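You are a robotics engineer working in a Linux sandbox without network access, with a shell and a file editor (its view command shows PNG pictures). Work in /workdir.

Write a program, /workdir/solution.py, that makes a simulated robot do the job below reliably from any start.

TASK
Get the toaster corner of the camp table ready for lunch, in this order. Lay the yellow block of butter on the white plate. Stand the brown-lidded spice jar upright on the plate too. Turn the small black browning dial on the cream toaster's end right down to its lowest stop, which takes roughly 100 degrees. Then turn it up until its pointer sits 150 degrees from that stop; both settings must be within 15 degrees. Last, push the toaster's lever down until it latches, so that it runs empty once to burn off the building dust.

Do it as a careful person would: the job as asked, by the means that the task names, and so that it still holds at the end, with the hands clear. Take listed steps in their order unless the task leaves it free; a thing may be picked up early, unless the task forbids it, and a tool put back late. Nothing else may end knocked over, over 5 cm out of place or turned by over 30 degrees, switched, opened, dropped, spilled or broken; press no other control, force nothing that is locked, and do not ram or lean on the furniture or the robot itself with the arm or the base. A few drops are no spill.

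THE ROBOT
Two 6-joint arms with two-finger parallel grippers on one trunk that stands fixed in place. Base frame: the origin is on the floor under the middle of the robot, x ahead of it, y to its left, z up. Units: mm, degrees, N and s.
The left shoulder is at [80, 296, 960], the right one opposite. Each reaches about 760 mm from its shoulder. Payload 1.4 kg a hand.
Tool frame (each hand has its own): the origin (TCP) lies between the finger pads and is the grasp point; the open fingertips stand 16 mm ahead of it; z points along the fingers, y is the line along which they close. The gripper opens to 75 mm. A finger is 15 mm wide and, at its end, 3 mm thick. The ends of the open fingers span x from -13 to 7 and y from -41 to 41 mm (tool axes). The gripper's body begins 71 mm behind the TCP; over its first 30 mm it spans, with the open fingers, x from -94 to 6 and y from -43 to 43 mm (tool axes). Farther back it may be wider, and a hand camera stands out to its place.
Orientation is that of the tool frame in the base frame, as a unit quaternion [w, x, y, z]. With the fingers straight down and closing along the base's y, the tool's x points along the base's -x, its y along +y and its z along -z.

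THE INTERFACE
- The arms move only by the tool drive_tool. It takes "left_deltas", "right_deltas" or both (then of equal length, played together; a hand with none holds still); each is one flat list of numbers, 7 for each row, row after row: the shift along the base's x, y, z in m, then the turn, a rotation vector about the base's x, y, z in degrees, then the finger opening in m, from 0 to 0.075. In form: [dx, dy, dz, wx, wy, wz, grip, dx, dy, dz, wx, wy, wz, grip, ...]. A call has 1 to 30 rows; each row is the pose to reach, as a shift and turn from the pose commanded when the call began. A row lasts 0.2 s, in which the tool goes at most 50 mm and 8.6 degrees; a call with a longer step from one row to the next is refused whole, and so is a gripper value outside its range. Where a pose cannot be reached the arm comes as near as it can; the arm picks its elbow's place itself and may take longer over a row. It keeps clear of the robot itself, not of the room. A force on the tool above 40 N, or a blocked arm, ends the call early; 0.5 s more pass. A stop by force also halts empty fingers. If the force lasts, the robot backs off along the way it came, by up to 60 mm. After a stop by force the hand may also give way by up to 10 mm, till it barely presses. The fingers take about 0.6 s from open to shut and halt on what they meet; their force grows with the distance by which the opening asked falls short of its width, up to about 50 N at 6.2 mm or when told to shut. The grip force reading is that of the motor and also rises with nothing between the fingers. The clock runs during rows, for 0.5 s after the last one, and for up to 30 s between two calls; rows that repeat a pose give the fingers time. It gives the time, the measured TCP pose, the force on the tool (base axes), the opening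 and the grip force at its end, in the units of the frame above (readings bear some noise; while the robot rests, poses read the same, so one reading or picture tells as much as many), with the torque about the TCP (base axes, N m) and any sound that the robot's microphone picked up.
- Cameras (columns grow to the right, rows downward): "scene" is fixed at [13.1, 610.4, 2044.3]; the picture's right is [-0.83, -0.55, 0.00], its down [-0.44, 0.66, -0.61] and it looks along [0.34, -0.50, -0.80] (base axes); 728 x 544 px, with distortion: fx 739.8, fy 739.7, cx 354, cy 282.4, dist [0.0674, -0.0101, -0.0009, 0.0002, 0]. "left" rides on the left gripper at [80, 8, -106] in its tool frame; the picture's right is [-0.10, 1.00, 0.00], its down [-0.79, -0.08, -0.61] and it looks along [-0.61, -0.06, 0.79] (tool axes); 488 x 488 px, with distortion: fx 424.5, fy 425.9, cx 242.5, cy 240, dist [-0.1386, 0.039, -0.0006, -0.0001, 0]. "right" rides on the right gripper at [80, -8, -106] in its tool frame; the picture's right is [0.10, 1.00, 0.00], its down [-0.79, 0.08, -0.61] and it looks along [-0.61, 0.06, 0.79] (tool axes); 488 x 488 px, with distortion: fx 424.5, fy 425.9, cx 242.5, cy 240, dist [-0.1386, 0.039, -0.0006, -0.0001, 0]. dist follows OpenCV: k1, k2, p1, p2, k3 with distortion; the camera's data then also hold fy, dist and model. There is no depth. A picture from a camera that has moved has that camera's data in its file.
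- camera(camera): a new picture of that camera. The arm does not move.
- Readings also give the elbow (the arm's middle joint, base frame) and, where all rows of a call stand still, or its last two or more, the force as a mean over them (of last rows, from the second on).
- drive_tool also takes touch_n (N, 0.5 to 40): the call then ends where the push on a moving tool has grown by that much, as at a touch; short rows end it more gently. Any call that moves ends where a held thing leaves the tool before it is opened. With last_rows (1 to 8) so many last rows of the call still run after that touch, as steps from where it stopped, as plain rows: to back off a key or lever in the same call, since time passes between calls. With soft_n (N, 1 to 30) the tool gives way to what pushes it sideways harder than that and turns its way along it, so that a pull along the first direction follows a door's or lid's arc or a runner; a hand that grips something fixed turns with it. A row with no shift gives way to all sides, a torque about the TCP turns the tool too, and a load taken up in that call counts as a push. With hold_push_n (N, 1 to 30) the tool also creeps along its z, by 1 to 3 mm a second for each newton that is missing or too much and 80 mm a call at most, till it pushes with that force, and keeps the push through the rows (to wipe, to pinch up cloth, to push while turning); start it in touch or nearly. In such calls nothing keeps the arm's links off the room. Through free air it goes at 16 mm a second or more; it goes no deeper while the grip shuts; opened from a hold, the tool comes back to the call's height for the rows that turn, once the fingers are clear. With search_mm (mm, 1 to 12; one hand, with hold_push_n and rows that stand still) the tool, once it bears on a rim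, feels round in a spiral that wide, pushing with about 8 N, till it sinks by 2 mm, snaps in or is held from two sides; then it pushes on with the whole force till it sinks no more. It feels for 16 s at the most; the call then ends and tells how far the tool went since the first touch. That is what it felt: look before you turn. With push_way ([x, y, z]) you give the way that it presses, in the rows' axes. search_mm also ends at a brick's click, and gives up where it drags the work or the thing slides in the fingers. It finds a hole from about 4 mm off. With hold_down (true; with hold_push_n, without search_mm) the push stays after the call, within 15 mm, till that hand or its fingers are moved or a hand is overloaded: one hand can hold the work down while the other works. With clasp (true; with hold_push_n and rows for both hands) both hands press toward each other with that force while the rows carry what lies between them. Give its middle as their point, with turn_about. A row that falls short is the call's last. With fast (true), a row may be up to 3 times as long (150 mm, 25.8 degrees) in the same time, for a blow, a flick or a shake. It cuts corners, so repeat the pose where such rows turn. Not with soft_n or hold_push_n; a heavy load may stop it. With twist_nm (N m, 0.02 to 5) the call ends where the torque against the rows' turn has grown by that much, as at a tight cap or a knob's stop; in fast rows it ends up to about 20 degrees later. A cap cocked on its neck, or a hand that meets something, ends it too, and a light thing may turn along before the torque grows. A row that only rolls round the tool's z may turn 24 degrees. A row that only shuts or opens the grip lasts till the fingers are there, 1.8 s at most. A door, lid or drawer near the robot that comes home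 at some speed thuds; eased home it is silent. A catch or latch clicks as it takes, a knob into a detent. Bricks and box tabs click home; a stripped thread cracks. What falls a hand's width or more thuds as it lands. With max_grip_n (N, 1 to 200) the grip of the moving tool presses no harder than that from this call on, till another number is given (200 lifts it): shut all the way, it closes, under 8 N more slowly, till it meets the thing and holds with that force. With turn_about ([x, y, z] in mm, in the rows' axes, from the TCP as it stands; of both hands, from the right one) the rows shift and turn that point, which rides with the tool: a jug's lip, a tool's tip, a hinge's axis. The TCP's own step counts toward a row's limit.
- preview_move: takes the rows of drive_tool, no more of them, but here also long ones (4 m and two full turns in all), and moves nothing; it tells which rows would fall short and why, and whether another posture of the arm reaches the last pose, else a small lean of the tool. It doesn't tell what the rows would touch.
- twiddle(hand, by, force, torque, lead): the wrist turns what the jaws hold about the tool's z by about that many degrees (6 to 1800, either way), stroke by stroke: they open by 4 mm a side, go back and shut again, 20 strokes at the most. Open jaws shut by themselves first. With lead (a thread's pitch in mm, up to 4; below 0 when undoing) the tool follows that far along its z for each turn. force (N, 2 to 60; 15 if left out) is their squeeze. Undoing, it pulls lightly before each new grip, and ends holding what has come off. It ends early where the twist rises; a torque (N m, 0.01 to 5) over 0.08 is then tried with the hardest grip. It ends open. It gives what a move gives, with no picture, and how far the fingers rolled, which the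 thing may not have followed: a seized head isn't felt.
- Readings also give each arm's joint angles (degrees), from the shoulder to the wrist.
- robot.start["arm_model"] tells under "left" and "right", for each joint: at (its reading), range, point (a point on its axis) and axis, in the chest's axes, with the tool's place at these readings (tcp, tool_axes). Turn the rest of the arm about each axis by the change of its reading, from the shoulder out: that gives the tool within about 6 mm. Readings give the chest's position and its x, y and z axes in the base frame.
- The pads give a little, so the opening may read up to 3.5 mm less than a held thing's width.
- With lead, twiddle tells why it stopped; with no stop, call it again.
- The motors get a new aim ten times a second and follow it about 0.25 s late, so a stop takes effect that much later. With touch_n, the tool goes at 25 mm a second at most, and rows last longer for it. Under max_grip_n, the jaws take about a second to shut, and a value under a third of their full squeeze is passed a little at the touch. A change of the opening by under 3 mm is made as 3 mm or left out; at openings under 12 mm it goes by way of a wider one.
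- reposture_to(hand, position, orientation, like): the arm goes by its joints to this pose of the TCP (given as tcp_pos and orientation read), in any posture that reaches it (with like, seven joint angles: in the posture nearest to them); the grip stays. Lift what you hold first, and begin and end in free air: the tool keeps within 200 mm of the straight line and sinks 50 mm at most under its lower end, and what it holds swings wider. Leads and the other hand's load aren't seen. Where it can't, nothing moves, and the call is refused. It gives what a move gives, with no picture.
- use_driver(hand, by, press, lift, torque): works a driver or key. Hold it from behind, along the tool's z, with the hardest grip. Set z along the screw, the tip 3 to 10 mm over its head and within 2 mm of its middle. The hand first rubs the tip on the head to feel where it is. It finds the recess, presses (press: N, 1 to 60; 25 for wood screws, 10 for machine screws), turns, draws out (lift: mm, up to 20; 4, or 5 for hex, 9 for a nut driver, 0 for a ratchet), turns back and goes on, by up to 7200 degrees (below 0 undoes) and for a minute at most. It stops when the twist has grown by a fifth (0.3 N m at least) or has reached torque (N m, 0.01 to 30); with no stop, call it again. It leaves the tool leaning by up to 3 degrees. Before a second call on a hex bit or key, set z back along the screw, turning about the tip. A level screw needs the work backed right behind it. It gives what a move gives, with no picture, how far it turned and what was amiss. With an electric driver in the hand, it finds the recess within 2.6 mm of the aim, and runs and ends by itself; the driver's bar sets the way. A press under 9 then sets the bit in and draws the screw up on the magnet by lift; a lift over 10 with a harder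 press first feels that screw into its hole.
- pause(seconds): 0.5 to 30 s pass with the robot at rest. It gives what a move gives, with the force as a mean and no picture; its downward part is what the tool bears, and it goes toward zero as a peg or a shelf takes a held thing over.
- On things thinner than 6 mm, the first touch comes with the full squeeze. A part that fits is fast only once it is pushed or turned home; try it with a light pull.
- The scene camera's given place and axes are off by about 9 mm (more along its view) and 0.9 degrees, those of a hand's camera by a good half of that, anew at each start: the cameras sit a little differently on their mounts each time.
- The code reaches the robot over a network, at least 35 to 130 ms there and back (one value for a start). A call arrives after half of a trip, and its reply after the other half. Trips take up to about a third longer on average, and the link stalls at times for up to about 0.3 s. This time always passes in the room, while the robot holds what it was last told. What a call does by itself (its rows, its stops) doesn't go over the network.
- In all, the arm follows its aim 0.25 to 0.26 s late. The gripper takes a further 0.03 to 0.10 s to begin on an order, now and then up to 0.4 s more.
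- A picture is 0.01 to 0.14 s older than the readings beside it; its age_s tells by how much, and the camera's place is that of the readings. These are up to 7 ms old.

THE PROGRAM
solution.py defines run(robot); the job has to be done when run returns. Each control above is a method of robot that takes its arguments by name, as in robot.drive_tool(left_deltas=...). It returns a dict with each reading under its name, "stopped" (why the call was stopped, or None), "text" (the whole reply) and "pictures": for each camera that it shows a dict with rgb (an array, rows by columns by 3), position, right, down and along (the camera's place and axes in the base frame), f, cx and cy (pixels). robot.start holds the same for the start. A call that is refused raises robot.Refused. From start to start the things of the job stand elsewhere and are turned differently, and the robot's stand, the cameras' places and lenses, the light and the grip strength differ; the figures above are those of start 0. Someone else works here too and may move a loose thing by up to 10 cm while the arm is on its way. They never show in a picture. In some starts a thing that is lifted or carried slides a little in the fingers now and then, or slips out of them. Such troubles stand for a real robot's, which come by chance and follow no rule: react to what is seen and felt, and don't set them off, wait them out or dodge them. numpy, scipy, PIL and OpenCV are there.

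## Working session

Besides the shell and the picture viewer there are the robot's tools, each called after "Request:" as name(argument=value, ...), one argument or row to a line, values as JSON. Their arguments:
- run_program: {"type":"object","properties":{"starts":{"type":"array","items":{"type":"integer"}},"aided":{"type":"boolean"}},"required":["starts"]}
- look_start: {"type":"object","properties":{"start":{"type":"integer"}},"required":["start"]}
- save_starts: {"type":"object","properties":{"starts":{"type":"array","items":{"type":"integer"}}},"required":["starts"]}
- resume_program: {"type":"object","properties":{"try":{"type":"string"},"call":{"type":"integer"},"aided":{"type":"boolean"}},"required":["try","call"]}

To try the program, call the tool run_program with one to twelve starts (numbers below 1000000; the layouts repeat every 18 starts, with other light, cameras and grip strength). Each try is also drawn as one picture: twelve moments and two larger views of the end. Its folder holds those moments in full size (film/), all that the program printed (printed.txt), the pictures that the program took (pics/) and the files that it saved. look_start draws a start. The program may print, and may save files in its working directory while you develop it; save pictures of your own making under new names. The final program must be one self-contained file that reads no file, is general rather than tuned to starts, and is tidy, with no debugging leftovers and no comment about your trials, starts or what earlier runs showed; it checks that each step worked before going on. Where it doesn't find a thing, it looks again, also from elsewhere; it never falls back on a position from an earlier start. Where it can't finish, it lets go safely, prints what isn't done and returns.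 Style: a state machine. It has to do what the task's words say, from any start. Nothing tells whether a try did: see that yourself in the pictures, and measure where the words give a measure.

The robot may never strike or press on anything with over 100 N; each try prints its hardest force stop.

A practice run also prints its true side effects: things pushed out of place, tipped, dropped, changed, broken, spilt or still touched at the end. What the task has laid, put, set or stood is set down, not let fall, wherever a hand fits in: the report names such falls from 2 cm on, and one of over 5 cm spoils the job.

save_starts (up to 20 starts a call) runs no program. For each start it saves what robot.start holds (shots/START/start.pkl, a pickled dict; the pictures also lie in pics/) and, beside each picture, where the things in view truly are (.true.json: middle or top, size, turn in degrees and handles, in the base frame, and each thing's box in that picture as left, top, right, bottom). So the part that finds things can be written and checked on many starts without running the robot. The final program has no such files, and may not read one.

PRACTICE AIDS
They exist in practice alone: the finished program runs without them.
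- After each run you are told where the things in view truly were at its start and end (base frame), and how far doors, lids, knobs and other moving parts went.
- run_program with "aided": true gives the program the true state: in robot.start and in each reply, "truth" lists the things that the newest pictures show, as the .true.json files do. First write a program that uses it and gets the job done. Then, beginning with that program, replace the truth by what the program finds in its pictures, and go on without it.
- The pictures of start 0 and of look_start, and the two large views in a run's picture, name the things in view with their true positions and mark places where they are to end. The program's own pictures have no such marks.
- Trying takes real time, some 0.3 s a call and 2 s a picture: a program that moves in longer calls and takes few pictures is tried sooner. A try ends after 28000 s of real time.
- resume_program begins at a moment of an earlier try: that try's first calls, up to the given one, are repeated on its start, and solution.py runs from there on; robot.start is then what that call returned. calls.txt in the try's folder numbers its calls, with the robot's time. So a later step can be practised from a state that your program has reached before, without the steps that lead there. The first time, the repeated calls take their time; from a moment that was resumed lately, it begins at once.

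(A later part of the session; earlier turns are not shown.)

```bash
cd /workdir; cat src/30_arm.py src/40_plan.py
```

```text
# ---------------------------------------------------------------------------- the arms

SIDES = {"right": 1.0, "left": -1.0}
JOINT_RANGES = np.array([[-148, 173], [-88, 118], [2, 175], [-88, 88], [2, 178], [-110, 110]])
UPPER_ARM, FOREARM, FOREARM_BEND, WRIST_LINK = 264.0, 252.2, 13.76, 74.0
WRIST_TO_TCP = Pose((44, 0, 166.3))
JOINT_PLAY = np.array([0.17, 0.7, 0.5, 0.42, 0.27, 0.25])   # how far friction lets a joint trail its aim
ELBOW_JERK = 0.8        # the elbow sticks, then slips by about this much
PARKED = np.array([0, -40, 128, 76, 90, 0.0])
LOOKOUT = np.array([0, -40, 104, 84, 90, 0.0])
WIDE = 75.0
EMPTY_GAP = 20.0        # fingers closer than this hold neither the butter nor the jar
ROOM_ENOUGH = 25.0

# The hand as spheres in the tool frame: x, y, z, radius.
HAND = np.vstack([np.c_[lattice((-80, -44, -8), span(30, 30), [-74]), np.full(9, 15)],
                  np.c_[lattice([-44], [0], (-110, -140, -170, -195)), np.full(4, 31)],
                  [(80, 0, -106, 19), (50, 0, -110, 12), (20, 0, -114, 12)]])
FINGER_SKIN = [(7, 1.5, 16), (-4, 1.5, 16), (6, 0, -6), (6, 8, -6), (-22, 0, -6), (6, 0, -32), (6, 16, -32),
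               (-42, 0, -28), (-70, 0, -43), (-97, 0, -49), (6, 26, -62)]
FINGER_WEIGHT = 2.5     # the fingers are placed this much more exactly than the rest of the arm


def shoulder_of(side):
    return np.array([60, -300 * side, 960])


def links(side, joints):
    """The frames of the elbow, the forearm's end, the wrist centre and the TCP."""
    q1, q2, q3, q4, q5, q6 = np.moveaxis(joints, -1, 0)
    shoulder = Pose(shoulder_of(side), about(Z, side * q1)) * Pose(20 * X, about(Y, q2 - 90))
    elbow = shoulder * Pose(UPPER_ARM * X, about(Y, q3 - FOREARM_BEND))
    forearm = elbow * Pose(FOREARM * X, about(Y, q4 + FOREARM_BEND))
    wrist = forearm * Pose(WRIST_LINK * X)
    hand = wrist * Pose(R=pointing(side * (90 - q5), 0) @ about(Z, side * q6))
    return elbow, forearm, wrist, hand * WRIST_TO_TCP


def forward(side, joints):
    return links(side, joints)[-1]


def solve(side, tcp):
    """The joint angles for TCP poses, and how much reach is to spare (below zero: out of reach)."""
    wrist = (tcp * WRIST_TO_TCP.inverse()).p - shoulder_of(side)
    heading = bearing(wrist)
    R = about(Z, -heading) @ tcp.R
    pitch = np.arctan2(-R[..., 2, 2], R[..., 0, 2])
    swing = np.degrees(np.arcsin(np.clip(R[..., 1, 2], -1, 1)))
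    roll = bearing((about(Y, -90.0) @ about(Z, -swing) @ about(Y, -np.degrees(pitch)) @ R)[..., 0])
    out = np.hypot(wrist[..., 0], wrist[..., 1]) - 20 - WRIST_LINK * np.cos(pitch)
    down = -wrist[..., 2] - WRIST_LINK * np.sin(pitch)
    stretch = np.hypot(out, down)
    bend = np.arccos(np.clip((stretch ** 2 - UPPER_ARM ** 2 - FOREARM ** 2) / (2 * UPPER_ARM * FOREARM), -1, 1))
    lift = np.arctan2(down, out) - np.arctan2(FOREARM * np.sin(bend), UPPER_ARM + FOREARM * np.cos(bend))
    lift, bend, pitch = np.degrees([lift, bend, pitch])
    joints = np.stack([side * heading, lift + 90, bend + FOREARM_BEND, pitch - lift - bend - FOREARM_BEND,
                       90 - side * swing, side * roll], -1)
    to_stops = np.minimum(joints - JOINT_RANGES[:, 0], JOINT_RANGES[:, 1] - joints).min(-1)
    return joints, np.minimum(UPPER_ARM + FOREARM - stretch, 3 * to_stops)


def spheres(side, joints):
    """The arm and hand without the fingers, as centres and radii."""
    elbow, forearm, wrist, tcp = links(side, joints)
    centres = [elbow(lattice(np.linspace(0, FOREARM, 7), [0], [0])), forearm([40 * X]),
               wrist([0 * Z, 35 * Z, 70 * Z]), tcp(HAND[:, :3])]
    return np.concatenate(centres, -2), np.r_[np.full(7, 42), np.full(4, 34), HAND[:, 3]]


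def distance_to(world, points):
    """From each point to the nearest solid of the things in the world, a dict of their poses."""
    nearest = np.full(points.shape[:-1], np.inf)
    for thing, pose in world.items():
        local = (points - pose.p) @ pose.R
        for solid in thing.solids:
            nearest = np.minimum(nearest, solid.distance(local))
    return nearest


class Trouble(Exception):
    """A step went wrong; the state machine decides how to go on."""


class Arm:
    """One arm. Its methods take true poses; error is what the cameras found the readings to be off by."""

    def __init__(self, robot, name):
        self.robot, self.name, self.side = robot, name, SIDES[name]
        self.error = np.zeros(6)
        self.opening = WIDE
        self.slack = np.zeros(6)        # where each joint's aim stands within its play
        self._take(robot.start)
        self.aim = self.joints
        self.given_mount = self.read.inverse() * camera_of(robot.start["pictures"][name])
        self.mount = None               # the camera's pose in the tool frame, once found

    def _take(self, reply):
        self.reply = reply
        w, x, y, z = reply[f"{self.name}_orientation"]
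        self.read = Pose(reply[f"{self.name}_tcp_pos"], Rotation.from_quat([x, y, z, w]).as_matrix())

    @property
    def joints(self):
        return solve(self.side, self.read)[0]

    @property
    def strain(self):
        """How far the joints' aims lie beyond them, apart from their play: the mark of a load."""
        return self.aim - self.joints - self.slack

    @property
    def pose(self):
        return self.read.nudged(self.error)

    @property
    def gap(self):
        return self.reply[f"{self.name}_opening"]

    def solve(self, poses):
        return solve(self.side, poses.nudged(-self.error))

    def room(self, joints, world, opening=WIDE, tips=True):
        """The clearance of the arm from the world at these joint angles, with or without the fingertips."""
        centres, radii = spheres(self.side, joints)
        skin = np.vstack(finger_pair(FINGER_SKIN[0 if tips else 2:], opening))
        fingers = forward(self.side, joints).nudged(self.error)(skin)
        return np.minimum((distance_to(world, centres + self.error[:3]) - radii).min(-1),
                          FINGER_WEIGHT * distance_to(world, fingers).min(-1))

    def rate(self, poses, world, opening=WIDE, tips=True):
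        """For a stack of poses, the lesser of the reach to spare and the clearance."""
        joints, rating = self.solve(poses)
        within = rating > 0
        if within.any():
            rating[within] = np.minimum(rating[within], self.room(joints[within], world, opening, tips))
        return np.minimum(rating, ROOM_ENOUGH)

    def follow(self, path, more_strain=0.0, **options):
        """Drives the joints along a path, leading each by its play, its strain and any more that is foreseen."""
        path = np.atleast_2d(path)
        slacks, slack = [], self.slack
        for step in np.diff(path, axis=0, prepend=[self.joints]):
            slack = np.clip(slack + 6 * step, -JOINT_PLAY, JOINT_PLAY)
            slacks.append(slack)
        aims = path + slacks + self.strain + more_strain
        for first in range(0, len(path), 30):
            rows = forward(self.side, self.aim).step_to(forward(self.side, aims[first:first + 30]))
            rows = np.c_[rows[:, :3] / 1000, rows[:, 3:], np.full(len(rows), self.opening / 1000)]
            self._take(self.robot.drive_tool(**{f"{self.name}_deltas": rows.ravel().tolist()}, **options))
            if self.reply["stopped"]:
                self.aim, self.slack = self.joints, np.zeros(6)
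                raise Trouble(f"the {self.name} arm was stopped: {self.reply['stopped']}")
            self.aim, self.slack = aims[first + len(rows) - 1], slacks[first + len(rows) - 1]

    def glide(self, *poses, pace=15.0, **options):
        """Moves the hand along straight legs."""
        joints, spare = self.solve(line(self.pose, *poses, pace=pace))
        if spare[-1] < 0:
            raise Trouble(f"the {self.name} arm cannot reach there")
        self.follow(joints, **options)

    def settle(self, pose, within=3.0, **options):
        """Goes to a pose and corrects until the readings agree with it, sparing the elbow small steps."""
        for _ in range(4):
            off = self.pose.step_to(pose)
            if norm(off[:3]) < within and norm(off[3:]) < 3:
                return
            if norm(off) > 10 or abs(self.solve(pose)[0] - self.joints)[2] > ELBOW_JERK:
                self.glide(pose, **options)
            else:
                slopes = self.read.step_to(forward(self.side, self.joints + 0.01 * np.diag([1, 1, 0, 1, 1, 1]))) / 0.01
                self.follow(self.joints + np.linalg.lstsq(slopes.T, off, rcond=0.01)[0])

    def back_off(self, distance):
        """Draws the hand back along its fingers and a little up, if it can."""
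        joints, spare = self.solve(line(self.pose, self.pose.backed(distance).shifted(10 * Z), pace=10.0))
        if spare.min() > 0:
            self.follow(joints)

    def set_fingers(self, opening, squeeze=200, **options):
        self.opening = opening
        self.follow([self.joints] * (2 if opening else 8), max_grip_n=squeeze, **options)

    def view(self):
        """A new picture from the hand's camera, with the fingers left out."""
        picture = self.robot.camera(camera=self.name)["pictures"][self.name]
        self.read = camera_of(picture) * self.given_mount.inverse()
        if self.mount is None and self.gap > 60:
            self.mount = self._find_mount(View(picture, self.pose * self.given_mount))
        view = View(picture, self.pose * (self.mount or self.given_mount))
        view.hide(self.pose(part) for points in (FINGERTIP, FINGER_ROOT) for part in finger_pair(points, self.gap))
        return view

    def _find_mount(self, view):
        tips = Model(finger_pair(FINGERTIP, self.gap), "dark", 0.25, 1.5)
        places = self.pose.p + lattice(span(15, 1), span(15, 1), span(15, 3)) @ view.camera.R.T
        hand = view.fit(tips, view.search(tips, places, [self.pose.R]) or self.pose, (4, 4, 4, 0.4, 0.4, 0.4))
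        view.hide(hand(part) for part in finger_pair(FINGER_ROOT, self.gap))
        return hand.inverse() * view.camera if view.match(tips, hand)[1] > 0.85 else None

    def correct(self, seen, true):
        """Takes in that the hand's camera saw a thing at one pose which truly has another."""
        self.error = self.read.step_to(true * seen.inverse() * self.pose)

    def bodies(self):
        """Convex bodies that cover the arm and its fingers."""
        centres, radii = spheres(self.side, self.joints)
        ball = drum(2, [(-1, 0.5), (0, 1.15), (1, 0.5)], count=8)
        return ([centre + self.error[:3] + (radius + 10) * ball for centre, radius in zip(centres, radii)]
                + [self.pose(np.vstack(finger_pair(FINGER_SKIN, self.gap + 10)))])

    def joint_line(self, *stops):
        legs = [np.linspace(a, b, int(abs(b - a).sum() / 4.5) + 2)[1:] for a, b in zip(stops, stops[1:])]
        return np.vstack(legs)

    def travel(self, goal, world):
        """Takes the empty hand to these joint angles by a way that keeps clear of the world."""
        self.aim = self.joints + self.slack + np.clip(self.strain, -1, 1)   # a free hand bears no load
        ends = np.array([self.joints, goal])
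        start_room, goal_room = self.room(ends, world, self.opening)
        needed = min(start_room - 2, max(goal_room - 2, 0), ROOM_ENOUGH)
        for vias in [[]] + [[via] for via in sorted(self.waypoints(ends), key=lambda v: abs(ends - v).sum())]:
            path = self.joint_line(self.joints, *vias, goal)
            if self.room(path, world, self.opening).min() >= needed:
                return self.follow(path)
        raise Trouble(f"the {self.name} arm finds no clear way")

    def waypoints(self, ends):
        """Postures nearer to the shoulder or higher than the ends of a way and its middle."""
        found = []
        for joints in (*ends, ends.mean(0), PARKED):
            out, up = lattice((0, -50, -110, -180), (0, 50, 110)).T
            tcp = forward(self.side, joints)
            vias, spare = solve(self.side, tcp.shifted(np.c_[out, 0 * out, up] @ about(Z, self.side * joints[0]).T))
            found.extend(vias[spare > 10])
        return found


# ---------------------------------------------------------------------------- planning

HOVER = 75.0            # how far back from a grip the hand stops to look
CARRY_HEIGHT = 43.0     # of a carried thing's foot above the table
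ROOM_GOOD = 11.0
TIP_GAP = 1.5           # between the fingertips and the case, at the dial
DIAL_OPENING = 42.0
LEVER_SPOT = np.array([-13.0, 30.0, 162.0])     # where the lever is pressed
BUTTER_OFFSET = 28.0    # from the middle of the plate, to leave room for the jar


def without(world, thing):
    return {other: pose for other, pose in world.items() if other is not thing}


@dataclass
class Transfer:
    """Which arm takes a thing where, with what grip (the hand's pose in the thing's frame)."""
    arm: Arm
    thing: Thing
    grip: Pose
    goal: Pose
    rating: float


def lifted(pose, height=CARRY_HEIGHT):
    return pose.shifted((TABLE_Z + height - pose.p[..., 2:]) * Z)


def carry_way(arm, world, thing, grip, start, goal):
    """The best way for a held thing from start to above its goal, as its rating and its stops."""
    rest = without(world, thing)
    across = np.cross(Z, goal.p - start.p) / max(norm(goal.p - start.p), 1.0)
    best = -np.inf, None
    for height, aside in product((CARRY_HEIGHT, 70.0, 130.0), (0, 45, -45, 90, -90, 140, -140)):
        first, last = lifted(start, height), lifted(goal, height)
        step = first.step_to(last)
        stops = [first, first.nudged(step / 2).shifted(aside * across), last, lifted(goal)]
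        way = line(*stops[:3], pace=25.0)
        rating = min(arm.rate(way * grip, rest, thing.width).min(), 1.5 * distance_to(rest, way(thing.skin)).min())
        rating -= 0.02 * abs(aside) + 0.2 * (height - CARRY_HEIGHT)
        if rating > best[0]:
            best = rating, stops
        if best[0] > ROOM_ENOUGH - 6:
            break
    return best


def rate_holds(arm, world, poses, grips):
    """For each pose of a thing and each grip, the room that the arm has on its way in."""
    hands = poses[..., None] * grips
    rating = arm.rate(hands, world)
    usable = rating > 0
    rating[usable] = np.minimum(rating[usable], arm.rate(hands[usable].backed(HOVER), world))
    return rating


def plan_transfer(arms, world, thing, grips, goals, merits, leads_on=lambda plan: True):
    """The transfer to one of the goals that leaves the most room, or None; merits rank the goals."""
    start, options = world[thing], []
    ease = -0.15 * norm(grips.p[:, :2], axis=1) - 3 * grips.R[:, 2, 2]
    for arm in arms:
        pick = rate_holds(arm, world, start, grips)
        if pick.max() > 0:
            place = rate_holds(arm, without(world, thing), goals, grips)
            rating = np.minimum(pick, place)
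            bonus = 0.1 * (pick + place) + ease + (merits - 0.03 * abs(wrap(goals.yaw - start.yaw)))[:, None]
            for k, g in enumerate(np.where(rating > 0, rating + bonus, -np.inf).argmax(1)):
                if rating[k, g] > 0:
                    options.append((Transfer(arm, thing, grips[g], goals[k], rating[k, g]), bonus[k, g]))
    best, best_score = None, -np.inf
    for plan, bonus in sorted(options, key=lambda option: -option[0].rating - option[1])[:30]:
        if plan.rating + bonus > best_score:
            plan.rating = min(plan.rating, carry_way(plan.arm, world, thing, plan.grip, start, plan.goal)[0] + 4)
            if plan.rating > 0 and plan.rating + bonus > best_score and leads_on(plan):
                best, best_score = plan, plan.rating + bonus
    return best


def table_goals(world, thing):
    """Free poses for a thing on the table, and their merits."""
    x, y, yaw = lattice((-225, -180, -135, -90), range(-190, 111, 50), range(0, 360, 20)).T
    spots = world[FURNITURE] * Pose(np.c_[x, y, 0 * x], about(Z, yaw))
    spots = spots[distance_to(without(world, thing), spots(thing.skin * [1, 1, 0] + 24 * Z)).min(-1) > 20]
    return spots, -0.015 * (norm(spots.p - world[thing].p, axis=1) + 2 * norm(spots.p - world[PLATE].p, axis=1))


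def plan_relay(arms, world, thing, goals, merits):
    """A transfer to a free spot on the table from where the thing goes on to the goals more easily."""
    rest, grips = without(world, thing), thing.grips
    spots, nearness = table_goals(world, thing)
    onward = np.max([np.minimum(rate_holds(arm, rest, spots, grips), rate_holds(arm, rest, goals, grips).max(0)).max(1)
                     for arm in arms], axis=0)
    good = onward > ROOM_GOOD
    if not good.any():
        return None

    def leads_on(plan):
        second = plan_transfer(arms, {**world, thing: plan.goal}, thing, grips, goals, merits)
        return second is not None and second.rating > ROOM_GOOD

    return plan_transfer(arms, world, thing, grips, spots[good], (0.7 * onward + nearness)[good], leads_on)


def plan_serving(arms, world, thing):
    """The next transfer that gets a thing toward its place on the plate."""
    goals, merits = plate_goals(world, thing)
    plan = plan_transfer(arms, world, thing, thing.grips, goals, merits)
    if plan is None or plan.rating < ROOM_GOOD:
        relay = plan_relay(arms, world, thing, goals, merits)
        if relay and (plan is None or relay.rating > plan.rating + 3):
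            return relay
    return plan


def plate_goals(world, thing):
    """Poses for a thing in the plate's well, and their merits."""
    well = world[PLATE].p + WELL_HEIGHT * Z
    if thing is BUTTER:
        yaw, side = lattice(range(0, 360, 10), (-1, 1)).T
        turns = about(Z, yaw)
        away = side[:, None] * turns[..., 1]
        to_jar = world[JAR].p - well
        return Pose(well + BUTTER_OFFSET * away, turns), -4 * away @ to_jar / max(norm(to_jar), 1.0)
    return Pose(roomiest_spot(world)[0], about(Z, np.arange(0, 360, 15))), np.zeros(24)


def roomiest_spot(world):
    """The place in the plate's well that is farthest from the butter and the rim, and how far."""
    offsets = lattice(span(56, 4), span(56, 4), [0])
    spots = world[PLATE].p + WELL_HEIGHT * Z + offsets
    free = np.minimum(distance_to({BUTTER: world[BUTTER]}, spots + 15 * Z), WELL_RADIUS - norm(offsets, axis=1))
    return spots[free.argmax()], free.max()


def dial_hold(toaster, tilt, swing):
    """The hand at the dial, tilted off its axis and swung about it, the fingertips just short of the case."""
    R = pointing(0, tilt)
    hold = Pose((-TIP_GAP, 0, -4) - R @ FINGERTIP[2], R)
    return toaster * DIAL * Pose(R=about(X, swing)) * hold


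def plan_strokes(arms, world):
    """The arm, the tilt and the range of swings that turn the dial farthest in one stroke, or None."""
    toaster, swings = world[TOASTER], span(90, 2.5)
    best, best_score = None, 0.0
    for arm, tilt, room in product(arms, range(20, 48, 3), (2, 5, 8, 11, 15)):
        free = arm.rate(dial_hold(toaster, tilt, swings), world, DIAL_OPENING, tips=False) > room
        for run in np.split(swings[free], np.flatnonzero(np.diff(swings[free]) > 3) + 1):
            score = 0.6 * min(np.ptp(run), 45) + 1.5 * room - 0.2 * tilt if len(run) > 5 else 0.0
            if score > best_score:
                best, best_score = (arm, tilt, run[0], run[-1]), score
    return best


def plan_push(arms, world):
    """The arm and the hand's pose with its shut fingertips on top of the lever, or None."""
    toaster = world[TOASTER]
    heading, pitch = lattice(span(40, 5), np.arange(5, 41, 2.5)).T
    R = pointing(heading, pitch)
    hands = toaster * Pose(LEVER_SPOT - R @ FINGERTIP[0], R)
    ways = hands[:, None].shifted(np.outer(np.linspace(-LEVER_TRAVEL, 8, 5), Z))
    ratings = np.array([arm.rate(ways, without(world, LEVER), 0.0, tips=False).min(1) for arm in arms])
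    which, best = np.unravel_index((ratings - 0.1 * abs(heading) + 0.2 * pitch).argmax(), ratings.shape)
    return (arms[which], hands[best]) if ratings[which, best] > 0 else None
```

```bash
cd /workdir; cat src/50_job.py
```

```text
# ---------------------------------------------------------------------------- the job

DIAL_TO_STOP, DIAL_SETTING = 100.0, 150.0
DIAL_SQUEEZE = 10.0
LEVER_DOUBLING = 60.0   # the lever pushes back twice as hard this far down as at the top
FELT_STRAIN = 7.5       # degrees; the most that the wrist is left to bear at rest
MOST_TROUBLES = 7       # in a row, before the job is given up
MOST_STATES = 150


class Step(Enum):
    BUTTER = "butter laid on the plate"
    JAR = "spice jar stood on the plate"
    DIAL_DOWN = "dial turned down to its stop"
    DIAL_UP = "dial turned up by 150 degrees"
    LEVER = "lever latched"


class State(Enum):
    PARK = auto()
    ORIENT = auto()
    SURVEY = auto()
    PICK = auto()
    CARRY = auto()
    REPLAN = auto()
    SET_DOWN = auto()
    REACH_DIAL = auto()
    DIAL_DOWN = auto()
    DIAL_UP = auto()
    REACH_LEVER = auto()
    PRESS_LEVER = auto()
    CHECK_LEVER = auto()
    RECOVER = auto()
    GIVE_UP = auto()
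    END = auto()


class Job:
    """The state machine. Each state is a method that does one step, checks it and names the next state."""

    def __init__(self, robot):
        self.robot = robot
        self.arms = [Arm(robot, name) for name in SIDES]
        self.arm = self.arms[0]     # the arm at work
        self.world = {}             # the pose of each thing found
        self.scene_excess = 0.0     # how much too high the scene camera's given place is
        self.todo = list(Step)
        self.troubles = 0
        self.after_parking = State.ORIENT
        self.transfer = None
        self.holding = False
        self.strokes = None         # the hand's tilt and its range of swings at the dial
        self.stalls = 0             # strokes in a row that the dial did not follow
        self.dial_start = None      # the pointer's angle as it was found
        self.dial_stop = None       # and at the lowest stop
        self.push = None            # the hand's pose on top of the lever
        self.pushes = 0

    def run(self):
        state = State.PARK
        for _ in range(MOST_STATES):
            try:
                state = getattr(self, state.name.lower())()
            except (Trouble, self.robot.Refused) as trouble:
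                print(f"{state.name}: {trouble}")
                self.troubles += 1
                state = State.RECOVER if self.troubles < MOST_TROUBLES else State.GIVE_UP
            if state is State.END:
                return
        self.give_up()

    def done(self, step):
        if step in self.todo:
            self.todo.remove(step)
            self.troubles = 0
            print("done:", step.value)

    # ------------------------------------------------------------------------ looking

    def scene(self):
        picture = self.robot.camera(camera="scene")["pictures"]["scene"]
        view = View(picture, camera_of(picture).shifted(-self.scene_excess * Z))
        for arm in self.arms:
            view.hide(arm.bodies())
        return view

    def views(self):
        """The scene camera's view and then, for as long as more are asked for, the raised hands' views."""
        yield self.scene()
        for arm, heading in product(self.arms, (40, 10)):
            arm.follow(arm.joint_line(arm.joints, np.r_[heading, LOOKOUT[1:]]))
            view = arm.view()
            arm.follow(arm.joint_line(arm.joints, PARKED))
            yield view

    def standing(self, view, thing, seen):
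        """The pose of a thing that was seen, set on the table or into the plate."""
        pose = view.slid_to(TABLE_Z, thing.model, seen)
        if thing.grips and norm((pose.p - self.world[PLATE].p)[:2]) < 125:
            return view.slid_to(TABLE_Z + WELL_HEIGHT, thing.model, seen)
        return pose

    def note(self, thing, pose):
        self.world[thing] = pose
        if thing is TOASTER:
            self.world[LEVER] = pose

    def find(self, *things):
        """Looks for the things, in this order and from one place after another, until all are found."""
        missing = list(things)
        for view in self.views():
            for thing in things:
                if thing in missing and (PLATE not in missing or not thing.grips):
                    seen = view.find_on_table(thing, (30, 30, 10, 0.7, 0.7, 15))
                    if seen is not None:
                        self.note(thing, self.standing(view, thing, seen))
                        missing.remove(thing)
                if thing is JAR and thing not in missing:
                    view.hide([self.world[JAR](JAR.skin)])
            if not missing:
                return
        raise Trouble(f"the {missing[0].name} is nowhere in sight")

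    def sees_change(self):
        """Looks, with a thing in hand, whether any of the others has been moved."""
        view, held, changed = self.scene(), self.transfer.thing, False
        view.hide([(self.arm.pose * self.transfer.grip.inverse())(1.2 * held.skin)])
        for thing in (PLATE, JAR, BUTTER):
            if thing is not held:
                seen = view.find_near(thing.model, self.world[thing], 110, (30, 30, 10, 0.7, 0.7, 15))
                pose = seen and self.standing(view, thing, seen)
                if pose and norm(pose.p - self.world[thing].p) > 12:
                    self.world[thing], changed = pose, True
        return changed

    def sight(self, thing, model, reach, leeway, yaws=(0,), tolerance=18.0):
        """Corrects the working arm's pose by a look at a thing. One that is far from its place has been moved."""
        view, expected = self.arm.view(), self.world[thing]
        seen = view.find_near(model, expected, reach, leeway, yaws)
        if seen is None:
            raise Trouble(f"the {thing.name} is not in sight where it was")
        off = norm(seen([model.middle]) - expected([model.middle]))
        if off > tolerance + 6 * self.troubles:
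            raise Trouble(f"the {thing.name} is {off:.0f} mm from where it was")
        self.arm.correct(seen, expected)
        return view, seen

    def approach(self, arm, pose):
        """Puts an arm to work and brings its open hand to a pose."""
        self.arm, arm.opening = arm, WIDE
        arm.travel(arm.solve(pose)[0], self.world)

    # ------------------------------------------------------------------------ getting one's bearings

    def park(self):
        """Draws both hands back from the table, clear of the things and out of the scene camera's way."""
        for arm in self.arms:
            if not self.world:
                arm.follow(arm.joint_line(arm.joints, np.r_[arm.joints[0], PARKED[1:]], PARKED))
            elif abs(arm.joints - PARKED).max() > 6:
                arm.travel(PARKED, self.world)
        return self.after_parking

    def orient(self):
        """Finds the toaster, which marks the furniture too, and ties each arm to it by a look at its end."""
        seen = self.scene().find_on_table(TOASTER, (30, 30, 40, 0.7, 0.7, 5))
        if seen is not None:
            self.scene_excess += seen.p[2] - TABLE_Z
        self.find(TOASTER)
        toaster = self.world[FURNITURE] = self.world[TOASTER]
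        for arm in self.arms:
            shoulder = shoulder_of(arm.side)
            heading = bearing(toaster.p - shoulder)
            arm.error[:2] = self.arm.error[:2]
            self.approach(arm, Pose(shoulder + about(Z, heading) @ (370, 0, 120), pointing(heading, 62)))
            self.sight(TOASTER, TOASTER_END, 70, (40, 40, 20, 3, 3, 3), tolerance=90.0)
            arm.travel(PARKED, self.world)
        self.after_parking = State.SURVEY
        return State.SURVEY

    def survey(self):
        """Sees where everything is, and so what is to be done next."""
        self.find(TOASTER, PLATE, JAR, BUTTER)
        for thing, step in (BUTTER, Step.BUTTER), (JAR, Step.JAR):
            if not self.is_served(thing):
                self.todo = [other for other in Step if other in self.todo or other is step]
                self.transfer = plan_serving(self.arms, self.world, thing)
                if self.transfer is None:
                    raise Trouble(f"neither arm can take the {thing.name} to the plate")
                return State.PICK
            self.done(step)
        return State.REACH_DIAL if Step.DIAL_UP in self.todo else State.REACH_LEVER

    def is_served(self, thing):
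        """Whether it is in the plate's well; the butter has to leave room for the jar."""
        if norm((self.world[thing].p - self.world[PLATE].p)[:2]) > WELL_RADIUS - 15:
            return False
        return thing is JAR or self.is_served(JAR) or roomiest_spot(self.world)[1] > JAR.width / 2 + 5

    # ------------------------------------------------------------------------ the butter and the jar

    def pick(self):
        """Closes in on the thing by sight, grips it and lifts it."""
        arm, thing, grip = self.transfer.arm, self.transfer.thing, self.transfer.grip
        hand = self.world[thing] * grip
        leeway = (20, 20, 12, 2, 2, 6) if thing is BUTTER else (20, 20, 12, 0.3, 0.3, 0.1)
        self.approach(arm, hand.backed(HOVER))
        self.sight(thing, thing.model, 45, leeway, (-8, 0, 8) if thing is BUTTER else (0,))
        arm.settle(hand.backed(HOVER - 10), within=5.0)
        for back in (30, 0):
            arm.settle(hand.backed(back), within=3.5, pace=10.0)
            self.sight(thing, thing.model, 12, leeway, tolerance=12.0)
        arm.settle(hand, pace=10.0)
        arm.set_fingers(0.0, thing.squeeze)
        if abs(arm.gap - thing.width) > 7:
            raise Trouble(f"the {thing.name} is not gripped: the fingers are {arm.gap:.0f} mm apart")
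        self.holding = True
        arm.settle(lifted(self.world[thing]) * grip, within=4.0, pace=10.0)
        self.check_hold()
        return State.REPLAN if self.sees_change() else State.CARRY

    def check_hold(self):
        if self.arm.gap < EMPTY_GAP:
            raise Trouble(f"the {self.transfer.thing.name} has slipped out of the fingers")

    def carry(self):
        """Carries the thing low over the table to above its goal."""
        arm, thing, grip = self.arm, self.transfer.thing, self.transfer.grip
        stops = carry_way(arm, self.world, thing, grip, arm.pose * grip.inverse(), self.transfer.goal)[1]
        arm.glide(*(stop * grip for stop in stops))
        arm.settle(stops[-1] * grip, within=5.0)
        self.check_hold()
        return State.REPLAN if self.sees_change() else State.SET_DOWN

    def replan(self):
        """Finds a new goal for the thing in hand: on the plate or else on the table."""
        thing, grip = self.transfer.thing, self.transfer.grip
        held = self.arm.pose * grip.inverse()
        world = {**self.world, thing: Pose(held.p, about(Z, held.yaw))}
        for goals in (plate_goals, table_goals):
            plan = plan_transfer([self.arm], world, thing, grip[None], *goals(world, thing))
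            if plan is not None:
                self.transfer = plan
                return State.CARRY
        raise Trouble(f"there is no place for the {thing.name}")

    def set_down(self):
        """Lowers the thing until it stands, lets go and backs off."""
        arm, hand = self.arm, self.transfer.goal * self.transfer.grip
        arm.settle(hand.shifted(14 * Z), pace=8.0)
        self.lower(hand)
        self.world[self.transfer.thing] = self.transfer.goal
        arm.set_fingers(WIDE)
        self.holding = False
        arm.glide(arm.pose.backed(30).shifted(4 * Z), hand.backed(HOVER), pace=10.0)
        return State.PARK

    def lower(self, over):
        """Lowers the hand through a pose until what it holds stops sinking."""
        arm = self.arm
        for _ in range(25):
            height = arm.pose.p[2]
            arm.glide(over.shifted((height - 8 - over.p[2]) * Z), pace=4.0)
            self.check_hold()
            if height - arm.pose.p[2] < 2.5 and arm.pose.p[2] < over.p[2] + 25:
                return
        raise Trouble("the held thing meets no ground")

    # ------------------------------------------------------------------------ the dial

    def reach_dial(self):
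        """Brings the open fingers before the dial."""
        plan = plan_strokes(self.arms, self.world)
        if plan is None:
            raise Trouble("neither arm reaches the dial")
        arm, tilt, low, high = plan
        self.strokes, self.stalls = (tilt, low, high), 0
        hand = dial_hold(self.world[TOASTER], tilt, (low + high) / 2)
        self.approach(arm, hand.backed(HOVER))
        self.sight(TOASTER, PANEL, 35, (20, 20, 12, 2, 2, 2), tolerance=25.0)
        arm.opening = DIAL_OPENING
        arm.settle(hand.backed(25), pace=10.0)
        return State.DIAL_DOWN if Step.DIAL_DOWN in self.todo else State.DIAL_UP

    def dial_down(self):
        """Turns the dial down, stroke by stroke, until its pointer no longer follows the hand."""
        pointer = self.read_dial()
        if self.dial_start is None:
            self.dial_start = pointer
        for _ in range(16):
            left = DIAL_TO_STOP + wrap(pointer - self.dial_start)
            pointer = self.stroke(-max(left + 5, 14))
            if self.stalls >= (1 if left < 15 else 3):
                self.dial_stop, self.stalls = pointer, 0
                self.done(Step.DIAL_DOWN)
                return State.DIAL_UP
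        raise Trouble("the dial does not come to its stop")

    def dial_up(self):
        """Turns the dial up until its pointer is at the setting."""
        pointer = self.read_dial()
        for _ in range(18):
            wanted = wrap(self.dial_stop + DIAL_SETTING - pointer)
            if abs(wanted) < 5:
                self.arm.back_off(HOVER)
                self.done(Step.DIAL_UP)
                return State.PARK
            pointer = self.stroke(wanted + 2 * np.sign(wanted))
        raise Trouble("the dial does not come to its setting")

    def read_dial(self):
        view, seen = self.sight(TOASTER, PANEL, 12, (8, 8, 8, 1.5, 1, 1), tolerance=14.0)
        pointer = view.pointer(seen)
        if pointer is None:
            raise Trouble("the dial's pointer is not in sight")
        return pointer

    def stroke(self, wanted):
        """Grips the dial, harder after a stall, turns it by up to this much, lets go and reads the pointer."""
        arm, toaster = self.arm, self.world[TOASTER]
        tilt, low, high = self.strokes
        made = np.clip(wanted, low - high, high - low)
        start, end = (low + high - made) / 2, (low + high + made) / 2
        swing = bearing((toaster.R.T @ arm.pose.R)[1:, 1])
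        arm.glide(*dial_hold(toaster, tilt, np.linspace(swing, start, 5)[1:]).shifted(-5 * toaster.R[:, 0]))
        before = self.read_dial()
        arm.settle(dial_hold(toaster, tilt, start), within=1.7)
        arm.set_fingers(0.0, DIAL_SQUEEZE * min(1 + self.stalls, 3))
        if abs(arm.gap - DIAL_WIDTH) > 5:
            raise Trouble(f"the dial is not gripped: the fingers are {arm.gap:.0f} mm apart")
        arm.glide(*dial_hold(toaster, tilt, np.linspace(start, end, 7)[1:]))
        arm.set_fingers(DIAL_OPENING)
        after = self.read_dial()
        self.stalls = self.stalls + 1 if wrap(after - before) / made < 0.3 else 0
        return after

    # ------------------------------------------------------------------------ the lever

    def reach_lever(self):
        """Brings the shut fingertips over the lever's knob."""
        plan = plan_push(self.arms, self.world)
        if plan is None:
            raise Trouble("neither arm reaches the lever")
        arm, self.push = plan
        self.approach(arm, self.push.shifted(12 * Z).backed(HOVER))
        self.sight(LEVER, LEVER.model, 35, (20, 20, 12, 0.3, 0.3, 0.3), tolerance=25.0)
        arm.opening = 0.0
        arm.settle(self.push.shifted(12 * Z).backed(25), within=4.0, max_grip_n=200)
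        arm.settle(self.push.shifted(8 * Z), within=2.5, pace=8.0)
        return State.PRESS_LEVER

    def press_lever(self):
        """Feels how hard the lever pushes back, then takes it down in one stroke that allows for the joints' give."""
        arm, hand = self.arm, self.push
        self.after_parking = State.CHECK_LEVER
        free, depth = arm.strain, -8.0
        for _ in range(14):
            arm.glide(hand.shifted(-(depth + 12) * Z), pace=6.0)
            depth, load = hand.p[2] - arm.pose.p[2], arm.strain - free
            if depth > 30 or abs(load).max() > FELT_STRAIN:
                break
        down, up = np.linspace(depth, LEVER_TRAVEL, 15)[1:], np.linspace(LEVER_TRAVEL, 38, 9)[1:]
        loads = (LEVER_DOUBLING + down) / (LEVER_DOUBLING + max(depth, 0)) * 1.2 ** self.pushes
        loads = np.r_[loads, loads[-1] * np.r_[np.linspace(1.05, 1.3, 6), 1.3, 1.3, np.linspace(1.1, 0, 8)]]
        depths = np.r_[down, np.full(8, LEVER_TRAVEL), up]
        self.pushes += 1
        arm.follow(arm.solve(hand.shifted(-np.outer(depths, Z)))[0], more_strain=np.outer(loads - 1, load))
        arm.glide(hand.shifted(8 * Z))
        arm.back_off(HOVER)
        arm.opening = WIDE
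        return State.PARK

    def check_lever(self):
        """Sees, with the hands clear, whether the lever has stayed down."""
        for view in self.views():
            up, down = (view.find_near(LEVER.model, self.world[LEVER].shifted(-depth * Z), 12, (8, 8, 4, 0.3, 0.3, 0.3))
                        for depth in (0, LEVER_TRAVEL))
            if down and not up:
                self.done(Step.LEVER)
                return State.END
            if up and not down:
                self.after_parking = State.SURVEY
                raise Trouble("the lever has come up again")
        raise Trouble("the lever is nowhere in sight")

    # ------------------------------------------------------------------------ when something goes wrong

    def recover(self):
        """Finds a place for what is still held; otherwise lets go, backs off and starts afresh."""
        self.holding = self.holding and self.arm.gap > EMPTY_GAP
        if self.holding:
            return State.REPLAN
        self.arm.set_fingers(WIDE)
        self.arm.back_off(HOVER)
        return State.PARK

    def give_up(self):
        """Sets down what is held, takes the hands clear and tells what is left."""
        with suppress(Trouble, self.robot.Refused):
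            if self.holding:
                self.lower(self.arm.pose)
        self.holding = False
        with suppress(Trouble, self.robot.Refused):
            self.recover()
            self.park()
        print("not done:", "; ".join(step.value for step in self.todo))
        return State.END


def run(robot):
    Job(robot).run()
```

```bash
cd /workdir; cat dev/rec.py dev/common.py dev/overlay.py dev/n.sh dev/t_log.py dev/build.sh; ls runs; dev/n.sh 013_start7 0 60
```

```text
# ======================================================================= practice recorder
import pickle, time, traceback
np.set_printoptions(precision=1, suppress=True, linewidth=200)
LOG, NOTES = [], []
def note(*a): NOTES.append(f"[{len(LOG)}] " + " ".join(str(x) for x in a))
class Rec:
    def __init__(s, robot):
        s._r = robot; s.start = robot.start; s.Refused = robot.Refused
        if "left" not in (s.start.get("pictures") or {}) or "left_opening" not in s.start:
            s.start = dict(robot.pause(seconds=0.5)); s.start["pictures"] = {h: robot.camera(camera=h)["pictures"][h] for h in SIDES}
    def __getattr__(s, name):
        f = getattr(s._r, name)
        def call(**kw):
            r = f(**kw); LOG.append(dict(call=name, kw=kw, reply=r)); return r
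        return call
def _wrap(cls, name, after=None, before=None):
    f = getattr(cls, name)
    def g(self, *a, **k):
        pre = before(self, *a, **k) if before else None
        try: r = f(self, *a, **k)
        except Trouble as t:
            note("TROUBLE in", name, t); raise
        if after: after(self, r, pre, *a, **k)
        return r
    setattr(cls, name, g)
def _follow(s, r, pre, path, *a, **k):
    q = np.atleast_2d(path)[-1]; off = forward(s.side, q).step_to(s.read); h = s.name; R = s.reply
    LOG[-1].update(arm=h, want=q, aim=s.aim, slack=s.slack, error=s.error.copy())
    snd = [l for l in R["text"].split("\n") if "sound" in l.lower() or "click" in l.lower() or "thud" in l.lower()]
    note(f" {h[0]} t{R['time']:.0f} n{len(np.atleast_2d(path))} at", s.pose.p.round(), "off", off, "dq", q - pre, "strain", s.strain, "F", np.round(R[h + "_wrist_force"]), "gap", s.gap, R[h + "_finger_force"], *snd)
_wrap(Arm, "follow", _follow, lambda s, *a, **k: s.joints)
def _view(s, r, pre):
    LOG[-1].update(arm=s.name, camera=(r.camera.p, r.camera.R), gap=s.gap)
    if pre is None and s.mount is not None: note("  mount", s.name, s.given_mount.step_to(s.mount))
_wrap(Arm, "view", _view, lambda s: s.mount)
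_wrap(Arm, "correct", lambda s, r, pre, *a: note("  correct", s.name, "by", s.error - pre, "error", s.error), lambda s, *a: s.error.copy())
def _locate(s, r, pre, model, *a, **k):
    if LOG: LOG[-1].setdefault("fits", []).append((model.parts, model.colour, model.contrast, r and (r.p, r.R), (s.camera.p, s.camera.R), s.hidden))
    note("  locate", model.colour, len(model.parts), r and (r.p.round(1), round(float(r.yaw), 1), np.round(s.match(model, r), 2).tolist()))
_wrap(View, "locate", _locate)
_wrap(View, "pointer", lambda s, r, pre, *a: note("  pointer", r))
for _s in State:
    if hasattr(Job, _s.name.lower()): _wrap(Job, _s.name.lower(), before=lambda s, n=_s.name: note("==", n, *(() if n != "PICK" else (s.transfer.thing.name, s.transfer.arm.name, round(s.transfer.rating), "goal", s.transfer.goal.p))))
_wrap(Job, 'set_down', before=lambda s: s.arm.view())
def run(robot):
    job = Job(Rec(robot))
    try: globals().get("experiment", Job.run)(job)
    except Exception: print(traceback.format_exc()); note(traceback.format_exc())
    finally:
        open("notes.txt", "w").write("\n".join(NOTES) + "\n"); pickle.dump(LOG, open("log.pkl", "wb"))
import sys,pickle,json,time,glob
exec(''.join(open(f).read() for f in sorted(glob.glob('/workdir/src/*.py')) if f.split('/')[-1][:2]<=__import__('os').environ.get('UPTO','99')))
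np.set_printoptions(precision=1,suppress=True,linewidth=220)
class Fake:
    def __init__(s,n): s.start=pickle.load(open(f'/workdir/shots/{n}/start.pkl','rb'))
    class Refused(Exception): pass
def true_world(s):
    T={t['name']:t for t in json.load(open(f'/workdir/shots/{s}/pics/000_scene.true.json'))['things']}
    f=lambda c,y=0: Pose((c[0],c[1],880),about(Z,float(y)))
    t=f(np.array(T['toaster lever']['handles'][0])+[14.3,-30,0])
    return {FURNITURE:t,TOASTER:t,LEVER:t,PLATE:f(T['dinner plate']['centre']),BUTTER:f(T['butter']['centre'],T['butter']['yaw']),JAR:f(T['lid']['centre'])}
exec(open('/workdir/dev/common.py').read())
# overlay.py RUN OUT calls... : pictures with the fitted outlines
L=pickle.load(open(sys.argv[1]+'/log.pkl','rb')); tiles=[]
for i in map(int,sys.argv[3:]):
    e=L[i-1]; pic=list(e['reply']['pictures'].values())[0]; S=2 if pic['rgb'].shape[1]<600 else 2
    im=cv2.resize(np.ascontiguousarray(pic['rgb']).astype(np.uint8),None,fx=S,fy=S,interpolation=cv2.INTER_CUBIC)
    for parts,col,con,pose,cam,hid in e.get('fits',[]):
        v=View(pic,Pose(*cam)); v.hidden=hid
        for c in cv2.findContours(cv2.resize(hid,None,fx=S,fy=S),cv2.RETR_LIST,cv2.CHAIN_APPROX_SIMPLE)[0]: cv2.polylines(im,[c],True,(0,0,255),1)
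        if pose:
            m=Model(parts,col,con,3); P=Pose(*pose); pts,n,d=v.edges(m,P,3.0)
            for q,dd in zip(v.project(P(pts)),d): cv2.circle(im,tuple(((q+0.5)*S).astype(int)),1,(0,255,0) if abs(dd)<1.5 else (255,0,0),-1)
    cv2.putText(im,str(i),(5,25),0,0.9,(255,0,255),2); tiles.append(im)
h=max(t.shape[0] for t in tiles); w=max(t.shape[1] for t in tiles); n=min(len(tiles),int(__import__('os').environ.get('COLS',2)))
M=np.zeros((h*((len(tiles)+n-1)//n),w*n,3),np.uint8)
for k,t in enumerate(tiles): M[k//n*h:k//n*h+t.shape[0],k%n*w:k%n*w+t.shape[1]]=t
f=min(1,1500/M.shape[1]); cv2.imwrite(sys.argv[2],cv2.resize(M,None,fx=f,fy=f,interpolation=cv2.INTER_AREA)[...,::-1])
#!/bin/sh
# n.sh RUN FROM TO : compact notes by line numbers
sed -n "${2:-1},${3:-999}p" /workdir/runs/$1/notes.txt | sed 's/dq \[[^]]*\]//; s/array//g; s/  */ /g' | cut -c1-170
exec(open('/workdir/dev/common.py').read())
L=pickle.load(open(sys.argv[1]+'/log.pkl','rb'))
for i in range(int(sys.argv[2]),int(sys.argv[3])+1):
    e=L[i-1]
    if 'aim' in e:
        h=e['arm']; s=SIDES[h]; R=e['reply']; w,x,y,z=R[h+'_orientation']
        read=Pose(R[h+'_tcp_pos'],Rotation.from_quat([x,y,z,w]).as_matrix())
        lag=read.step_to(forward(s,e['aim']))
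        print(i,'lag',lag,round(norm(lag[:3])),round(norm(lag[3:]),1),'q',R[h+'_joint angles'],'dq',e['aim']-solve(s,read)[0],'T',R[h+'_ft_torque'],'F',R[h+'_wrist_force'])
    else:
        print(i,e['call'],np.array(e['kw'].get('right_deltas',e['kw'].get('left_deltas',[]))).reshape(-1,7)*[1000,1000,1000,1,1,1,1000]); print(e['reply']['text'])
#!/bin/sh
cd /workdir; cat src/*.py $@ > solution.py; python3 -c "import ast;ast.parse(open('solution.py').read())"
002_start2
003_start11
004_start3
005_start3
006_start4
006_start9
007_start9
008_start9
009_start9
010_start9
011_start9
012_start9
013_start4
013_start7sed: -e expression #1, char 5: invalid usage of line address 0
```

```bash
cd /workdir; dev/n.sh 013_start7 1 70; cat > dev/t_close.py <<'EOF'
exec(open('/workdir/dev/common.py').read())
L=pickle.load(open('/workdir/runs/013_start7/log.pkl','rb'))
prev=None
for i in (17,18,19,20,21):
    e=L[i-1]
    print(i,e['call'],[(f[1],f[3] and f[3][0]) for f in e.get('fits',[])])
EOF
python3 dev/t_close.py
```

```text
[0] == PARK
[1] r t4 n19 at [ 176. -301. 987.] off [-1.5 -1.3 -0.4 -0.2 0. -0.4] strain [ 0.4 0.3 -0.2 -0.2 -0.2 0.1] F [0. 0. 0.] gap 75.0 0.1
[2] l t10 n24 at [175. 300. 988.] off [-1.7 0.1 0.7 0.5 -0.4 -0.4] strain [-0.7 0.8 -0.1 -0.2 -0.6 -0.2] F [ 1. -3. 3.] gap 75.0 0.1
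[2] == ORIENT
[3] locate dark 3 (([719.1, -80.6, 877.2]), 0.9, [1.0, 0.97])
[4] locate dark 3 (([719.2, -80.5, 879.9]), 0.9, [1.0, 0.97])
[5] r t17 n29 at [ 411. -177. 1077.] off [ 0.1 5.3 -2.9 0.5 0.5 0.4] strain [-0.1 -0.2 -0.2 0. 0.4 -0.3] F [-4. -2. -4.] gap 75.0 0.1
[6] mount right [ 4.9 1.7 -2.1 0. -0.1 -0.3]
[6] locate dark 4 (([708.6, -84.1, 861.3]), 0.4, [1.0, 0.94])
[6] correct right by [-1.4 -0.4 1.2 0.5 -3.2 0.5] error [-1.4 -0.4 1.2 0.5 -3.2 0.5]
[7] r t24 n30 at [ 175. -303. 991.] off [-0.3 -2.9 1.8 -1. -0.7 -0. ] strain [-0.2 0.4 0. -0.1 -0.7 -0.1] F [1. 2. 3.] gap 75.0 0.1
[9] l t32 n32 at [ 385. 116. 1074.] off [ 4.7 1.1 -5.5 -0.1 0.8 0.2] strain [ 0.1 -0.3 0. 0. 0.1 0.1] F [-6. 5. -6.] gap 75.0 0.1
[10] mount left [-0.4 -3.6 3.2 0.1 -0.1 -0.1]
[10] locate dark 4 (([716.4, -90. , 888.5]), -0.6, [1.0, 0.94])
[10] correct left by [ -9.1 -3.3 -13.2 1.3 -1.6 1.6] error [-10.4 -3.7 -13.2 1.3 -1.6 1.6]
[12] l t39 n32 at [166. 298. 976.] off [-0.9 1.4 1.7 0.3 -0.4 0.2] strain [ 0.2 0.5 -0.3 -0. -0.1 0.2] F [ 1. -2. 1.] gap 75.0 0.1
[12] == SURVEY
[13] locate dark 3 (([719.2, -80.5, 879.9]), 0.9, [1.0, 0.97])
[13] locate bright 1 (([564.1, 102.9, 878.7]), -0.1, [1.0, 0.99])
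[13] locate brown 1 (([ 591.8, -255.9, 889.4]), -1.4, [1.0, 0.98])
[13] locate yellow 1 (([ 558.2, -112.7, 875. ]), 170.1, [1.0, 0.99])
[13] == PICK butter right 22 goal [492.6 -73.7 880. ]
[15] r t54 n53 at [ 510. -108. 954.] off [ 0.3 -0.2 -3.9 0.3 0.7 0.3] strain [ 0.1 -0. 0.1 -0.2 0.2 -0. ] F [-7. -6. -3.] gap 75.0 0.0
[16] locate yellow 1 (([ 564.1, -113. , 874.6]), 168.9, [1.0, 0.98])
[16] correct right by [-6.3 -5.4 6.6 0.7 1.3 1.2] error [-7.7 -5.8 7.8 1.1 -1.8 1.7]
[17] r t55 n2 at [ 515. -110. 951.] off [-1.5 -0.6 0.2 -0.2 0.2 -0. ] strain [ 0.1 -0.1 0.3 -0.6 0.2 0. ] F [ 0. -0. -0.] gap 75.0 0.1
[18] r t57 n4 at [ 542. -115. 927.] off [ 1. -0.8 0.8 -0. -0.3 -0.2] strain [ 0.1 -0. 0.3 -0.4 0. -0. ] F [-0. 0. 1.] gap 75.0 0.1
[19] locate yellow 1 (([ 556.5, -119.9, 881.1]), 169.5, [1.0, 0.9])
[19] correct right by [-0.6 3.4 -1.1 -0. 0. 0.6] error [-8.3 -2.4 6.7 1.1 -1.8 2.3]
[20] r t58 n3 at [ 560. -117. 904.] off [-1.5 0.3 -1.4 -0.1 -0.1 0.2] strain [-0. 0.2 -0.5 0.3 -0.1 0.1] F [-8. -4. -1.] gap 75.0 0.0
[21] locate yellow 1 None
[21] TROUBLE in pick the butter is not in sight where it was
[21] == RECOVER
[22] r t59 n2 at [ 560. -117. 904.] off [-0.2 0.1 0.3 0.1 -0.1 0.1] strain [ 0. 0.3 -0.7 0.6 -0. 0.3] F [-4. -2. -0.] gap 75.0 0.0
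[23] r t61 n9 at [ 508. -108. 966.] off [ 0.5 0.1 -1. 0. 0.5 -0.3] strain [ 0.1 -0.2 0.1 -0.2 0.1 -0.1] F [-1. -1. -1.] gap 75.0 0.1
[23] == PARK
[25] r t74 n55 at [ 169. -303. 995.] off [-0.1 -0.6 0.2 -0.1 -0.6 0.2] strain [ 0.2 0.3 -0.1 -0. 0. 0.2] F [2. 2. 3.] gap 75.0 0.1
[25] == SURVEY
[26] locate dark 3 (([719.2, -80.5, 879.9]), 0.9, [1.0, 0.97])
[26] locate bright 1 (([564.2, 103. , 878.6]), 0.2, [1.0, 0.99])
[26] locate brown 1 (([ 591.8, -255.9, 889.3]), -0.9, [1.0, 0.98])
[26] locate yellow 1 (([ 558.3, -112.3, 874.7]), 170.2, [1.0, 0.99])
[26] == PICK butter right 22 goal [492.6 -73.7 880. ]
[28] r t89 n55 at [ 510. -106. 956.] off [ 1. 2. -1.9 0.3 -0.1 -0.1] strain [ 0.1 -0.1 0. 0.3 0.1 -0. ] F [ 0. -0. 1.] gap 75.0 0.0
[29] locate yellow 1 (([ 555.9, -112.9, 878.9]), 170.7, [1.0, 0.96])
[29] correct right by [ 0.4 -2.8 1.3 -0.1 0.3 -0.5] error [-7.9 -5.2 8. 1. -1.5 1.8]
[30] r t90 n1 at [ 514. -110. 950.] off [-2.4 -0. -1.4 -0.2 0.5 0. ] strain [ 0. -0.1 0. -0.2 0.2 -0.1] F [-3. -1. -0.] gap 75.0 0.0
[31] r t91 n4 at [ 542. -114. 928.] off [ 1. -0.7 1.7 -0.2 -0.4 0. ] strain [ 0. 0. -0.1 0.2 -0. 0.2] F [-4. -2. -1.] gap 75.0 0.0
[32] locate yellow 1 (([ 555.9, -119.7, 880.8]), 169.5, [1.0, 0.92])
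[32] correct right by [-0.4 3.2 -0.9 0.1 -0.4 0.6] error [-8.3 -2. 7.1 1.1 -1.9 2.4]
[33] r t92 n4 at [ 561. -115. 905.] off [-0.8 2.3 0.1 -0.2 -0.1 0.1] strain [-0.2 -0.1 -0. 0.2 -0.2 0.1] F [-6. -4. -1.] gap 75.0 0.0
[34] locate yellow 1 None
[34] TROUBLE in pick the butter is not in sight where it was
[34] == RECOVER
[35] r t94 n2 at [ 561. -115. 905.] off [-0.7 0.1 0.5 0.1 0. 0. ] strain [-0.2 -0. -0.1 0.3 -0.1 0.2] F [-6. -3. -1.] gap 75.0 0.0
[36] r t96 n9 at [ 509. -107. 968.] off [ 0.2 -1.4 -0.6 0.2 0.5 -0.2] strain [ 0.1 -0.2 0.3 -0.3 0.3 -0. ] F [ 2. -0. -1.] gap 75.0 0.0
[36] == PARK
[38] r t108 n55 at [ 168. -302. 994.] off [-0.4 -0.1 -0.4 -0.5 -0.3 0.2] strain [-0.6 0.2 0. -0.1 -0.3 -0.4] F [-0. 2. -1.] gap 75.0 0.1
[38] == SURVEY
[39] locate dark 3 (([719.2, -80.5, 879.9]), 0.9, [1.0, 0.97])
[39] locate bright 1 (([564.1, 102.8, 878.8]), 0.1, [1.0, 0.99])
[39] locate brown 1 (([ 591.6, -256. , 889.6]), -0.2, [1.0, 0.98])
[39] locate yellow 1 (([ 557.8, -113.1, 875.6]), 170.0, [1.0, 0.99])
[39] == PICK butter right 22 goal [492.6 -73.7 880. ]
[41] r t124 n55 at [ 511. -113. 954.] off [ 1.9 -4.8 -3.9 0.1 0.6 -0.1] strain [ 0.2 -0.1 -0.1 0. 0.4 0. ] F [-5. -4. -2.] gap 75.0 0.1
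[42] locate yellow 1 (([ 555.2, -112.5, 879.5]), 170.8, [1.0, 0.95])
[42] correct right by [ 0.9 -3.1 0.7 -0.1 0.2 -0.8] error [-7.4 -5.2 7.8 1.1 -1.6 1.6]
[43] r t124 n1 at [ 516. -109. 953.] off [-0. 0.7 2.1 -0.2 -0.3 0.2] strain [ 0.1 -0.1 0.2 -0.1 0.2 0.3] F [-5. -6. -2.] gap 75.0 0.0
[44] r t126 n4 at [ 539. -115. 925.] off [-1.5 -1.1 -1.2 -0.1 0.1 -0.1] strain [ 0.1 0.2 -0.5 0.2 0.1 0.3] F [-5. -2. -1.] gap 75.0 0.1
[45] locate yellow 1 (([ 556.6, -119.1, 880.7]), 169.3, [0.98, 0.93])
17 drive_tool []
18 drive_tool []
19 camera [('yellow', array([ 556.5, -119.9,  881.1]))]
20 drive_tool []
21 camera [('yellow', None)]
```

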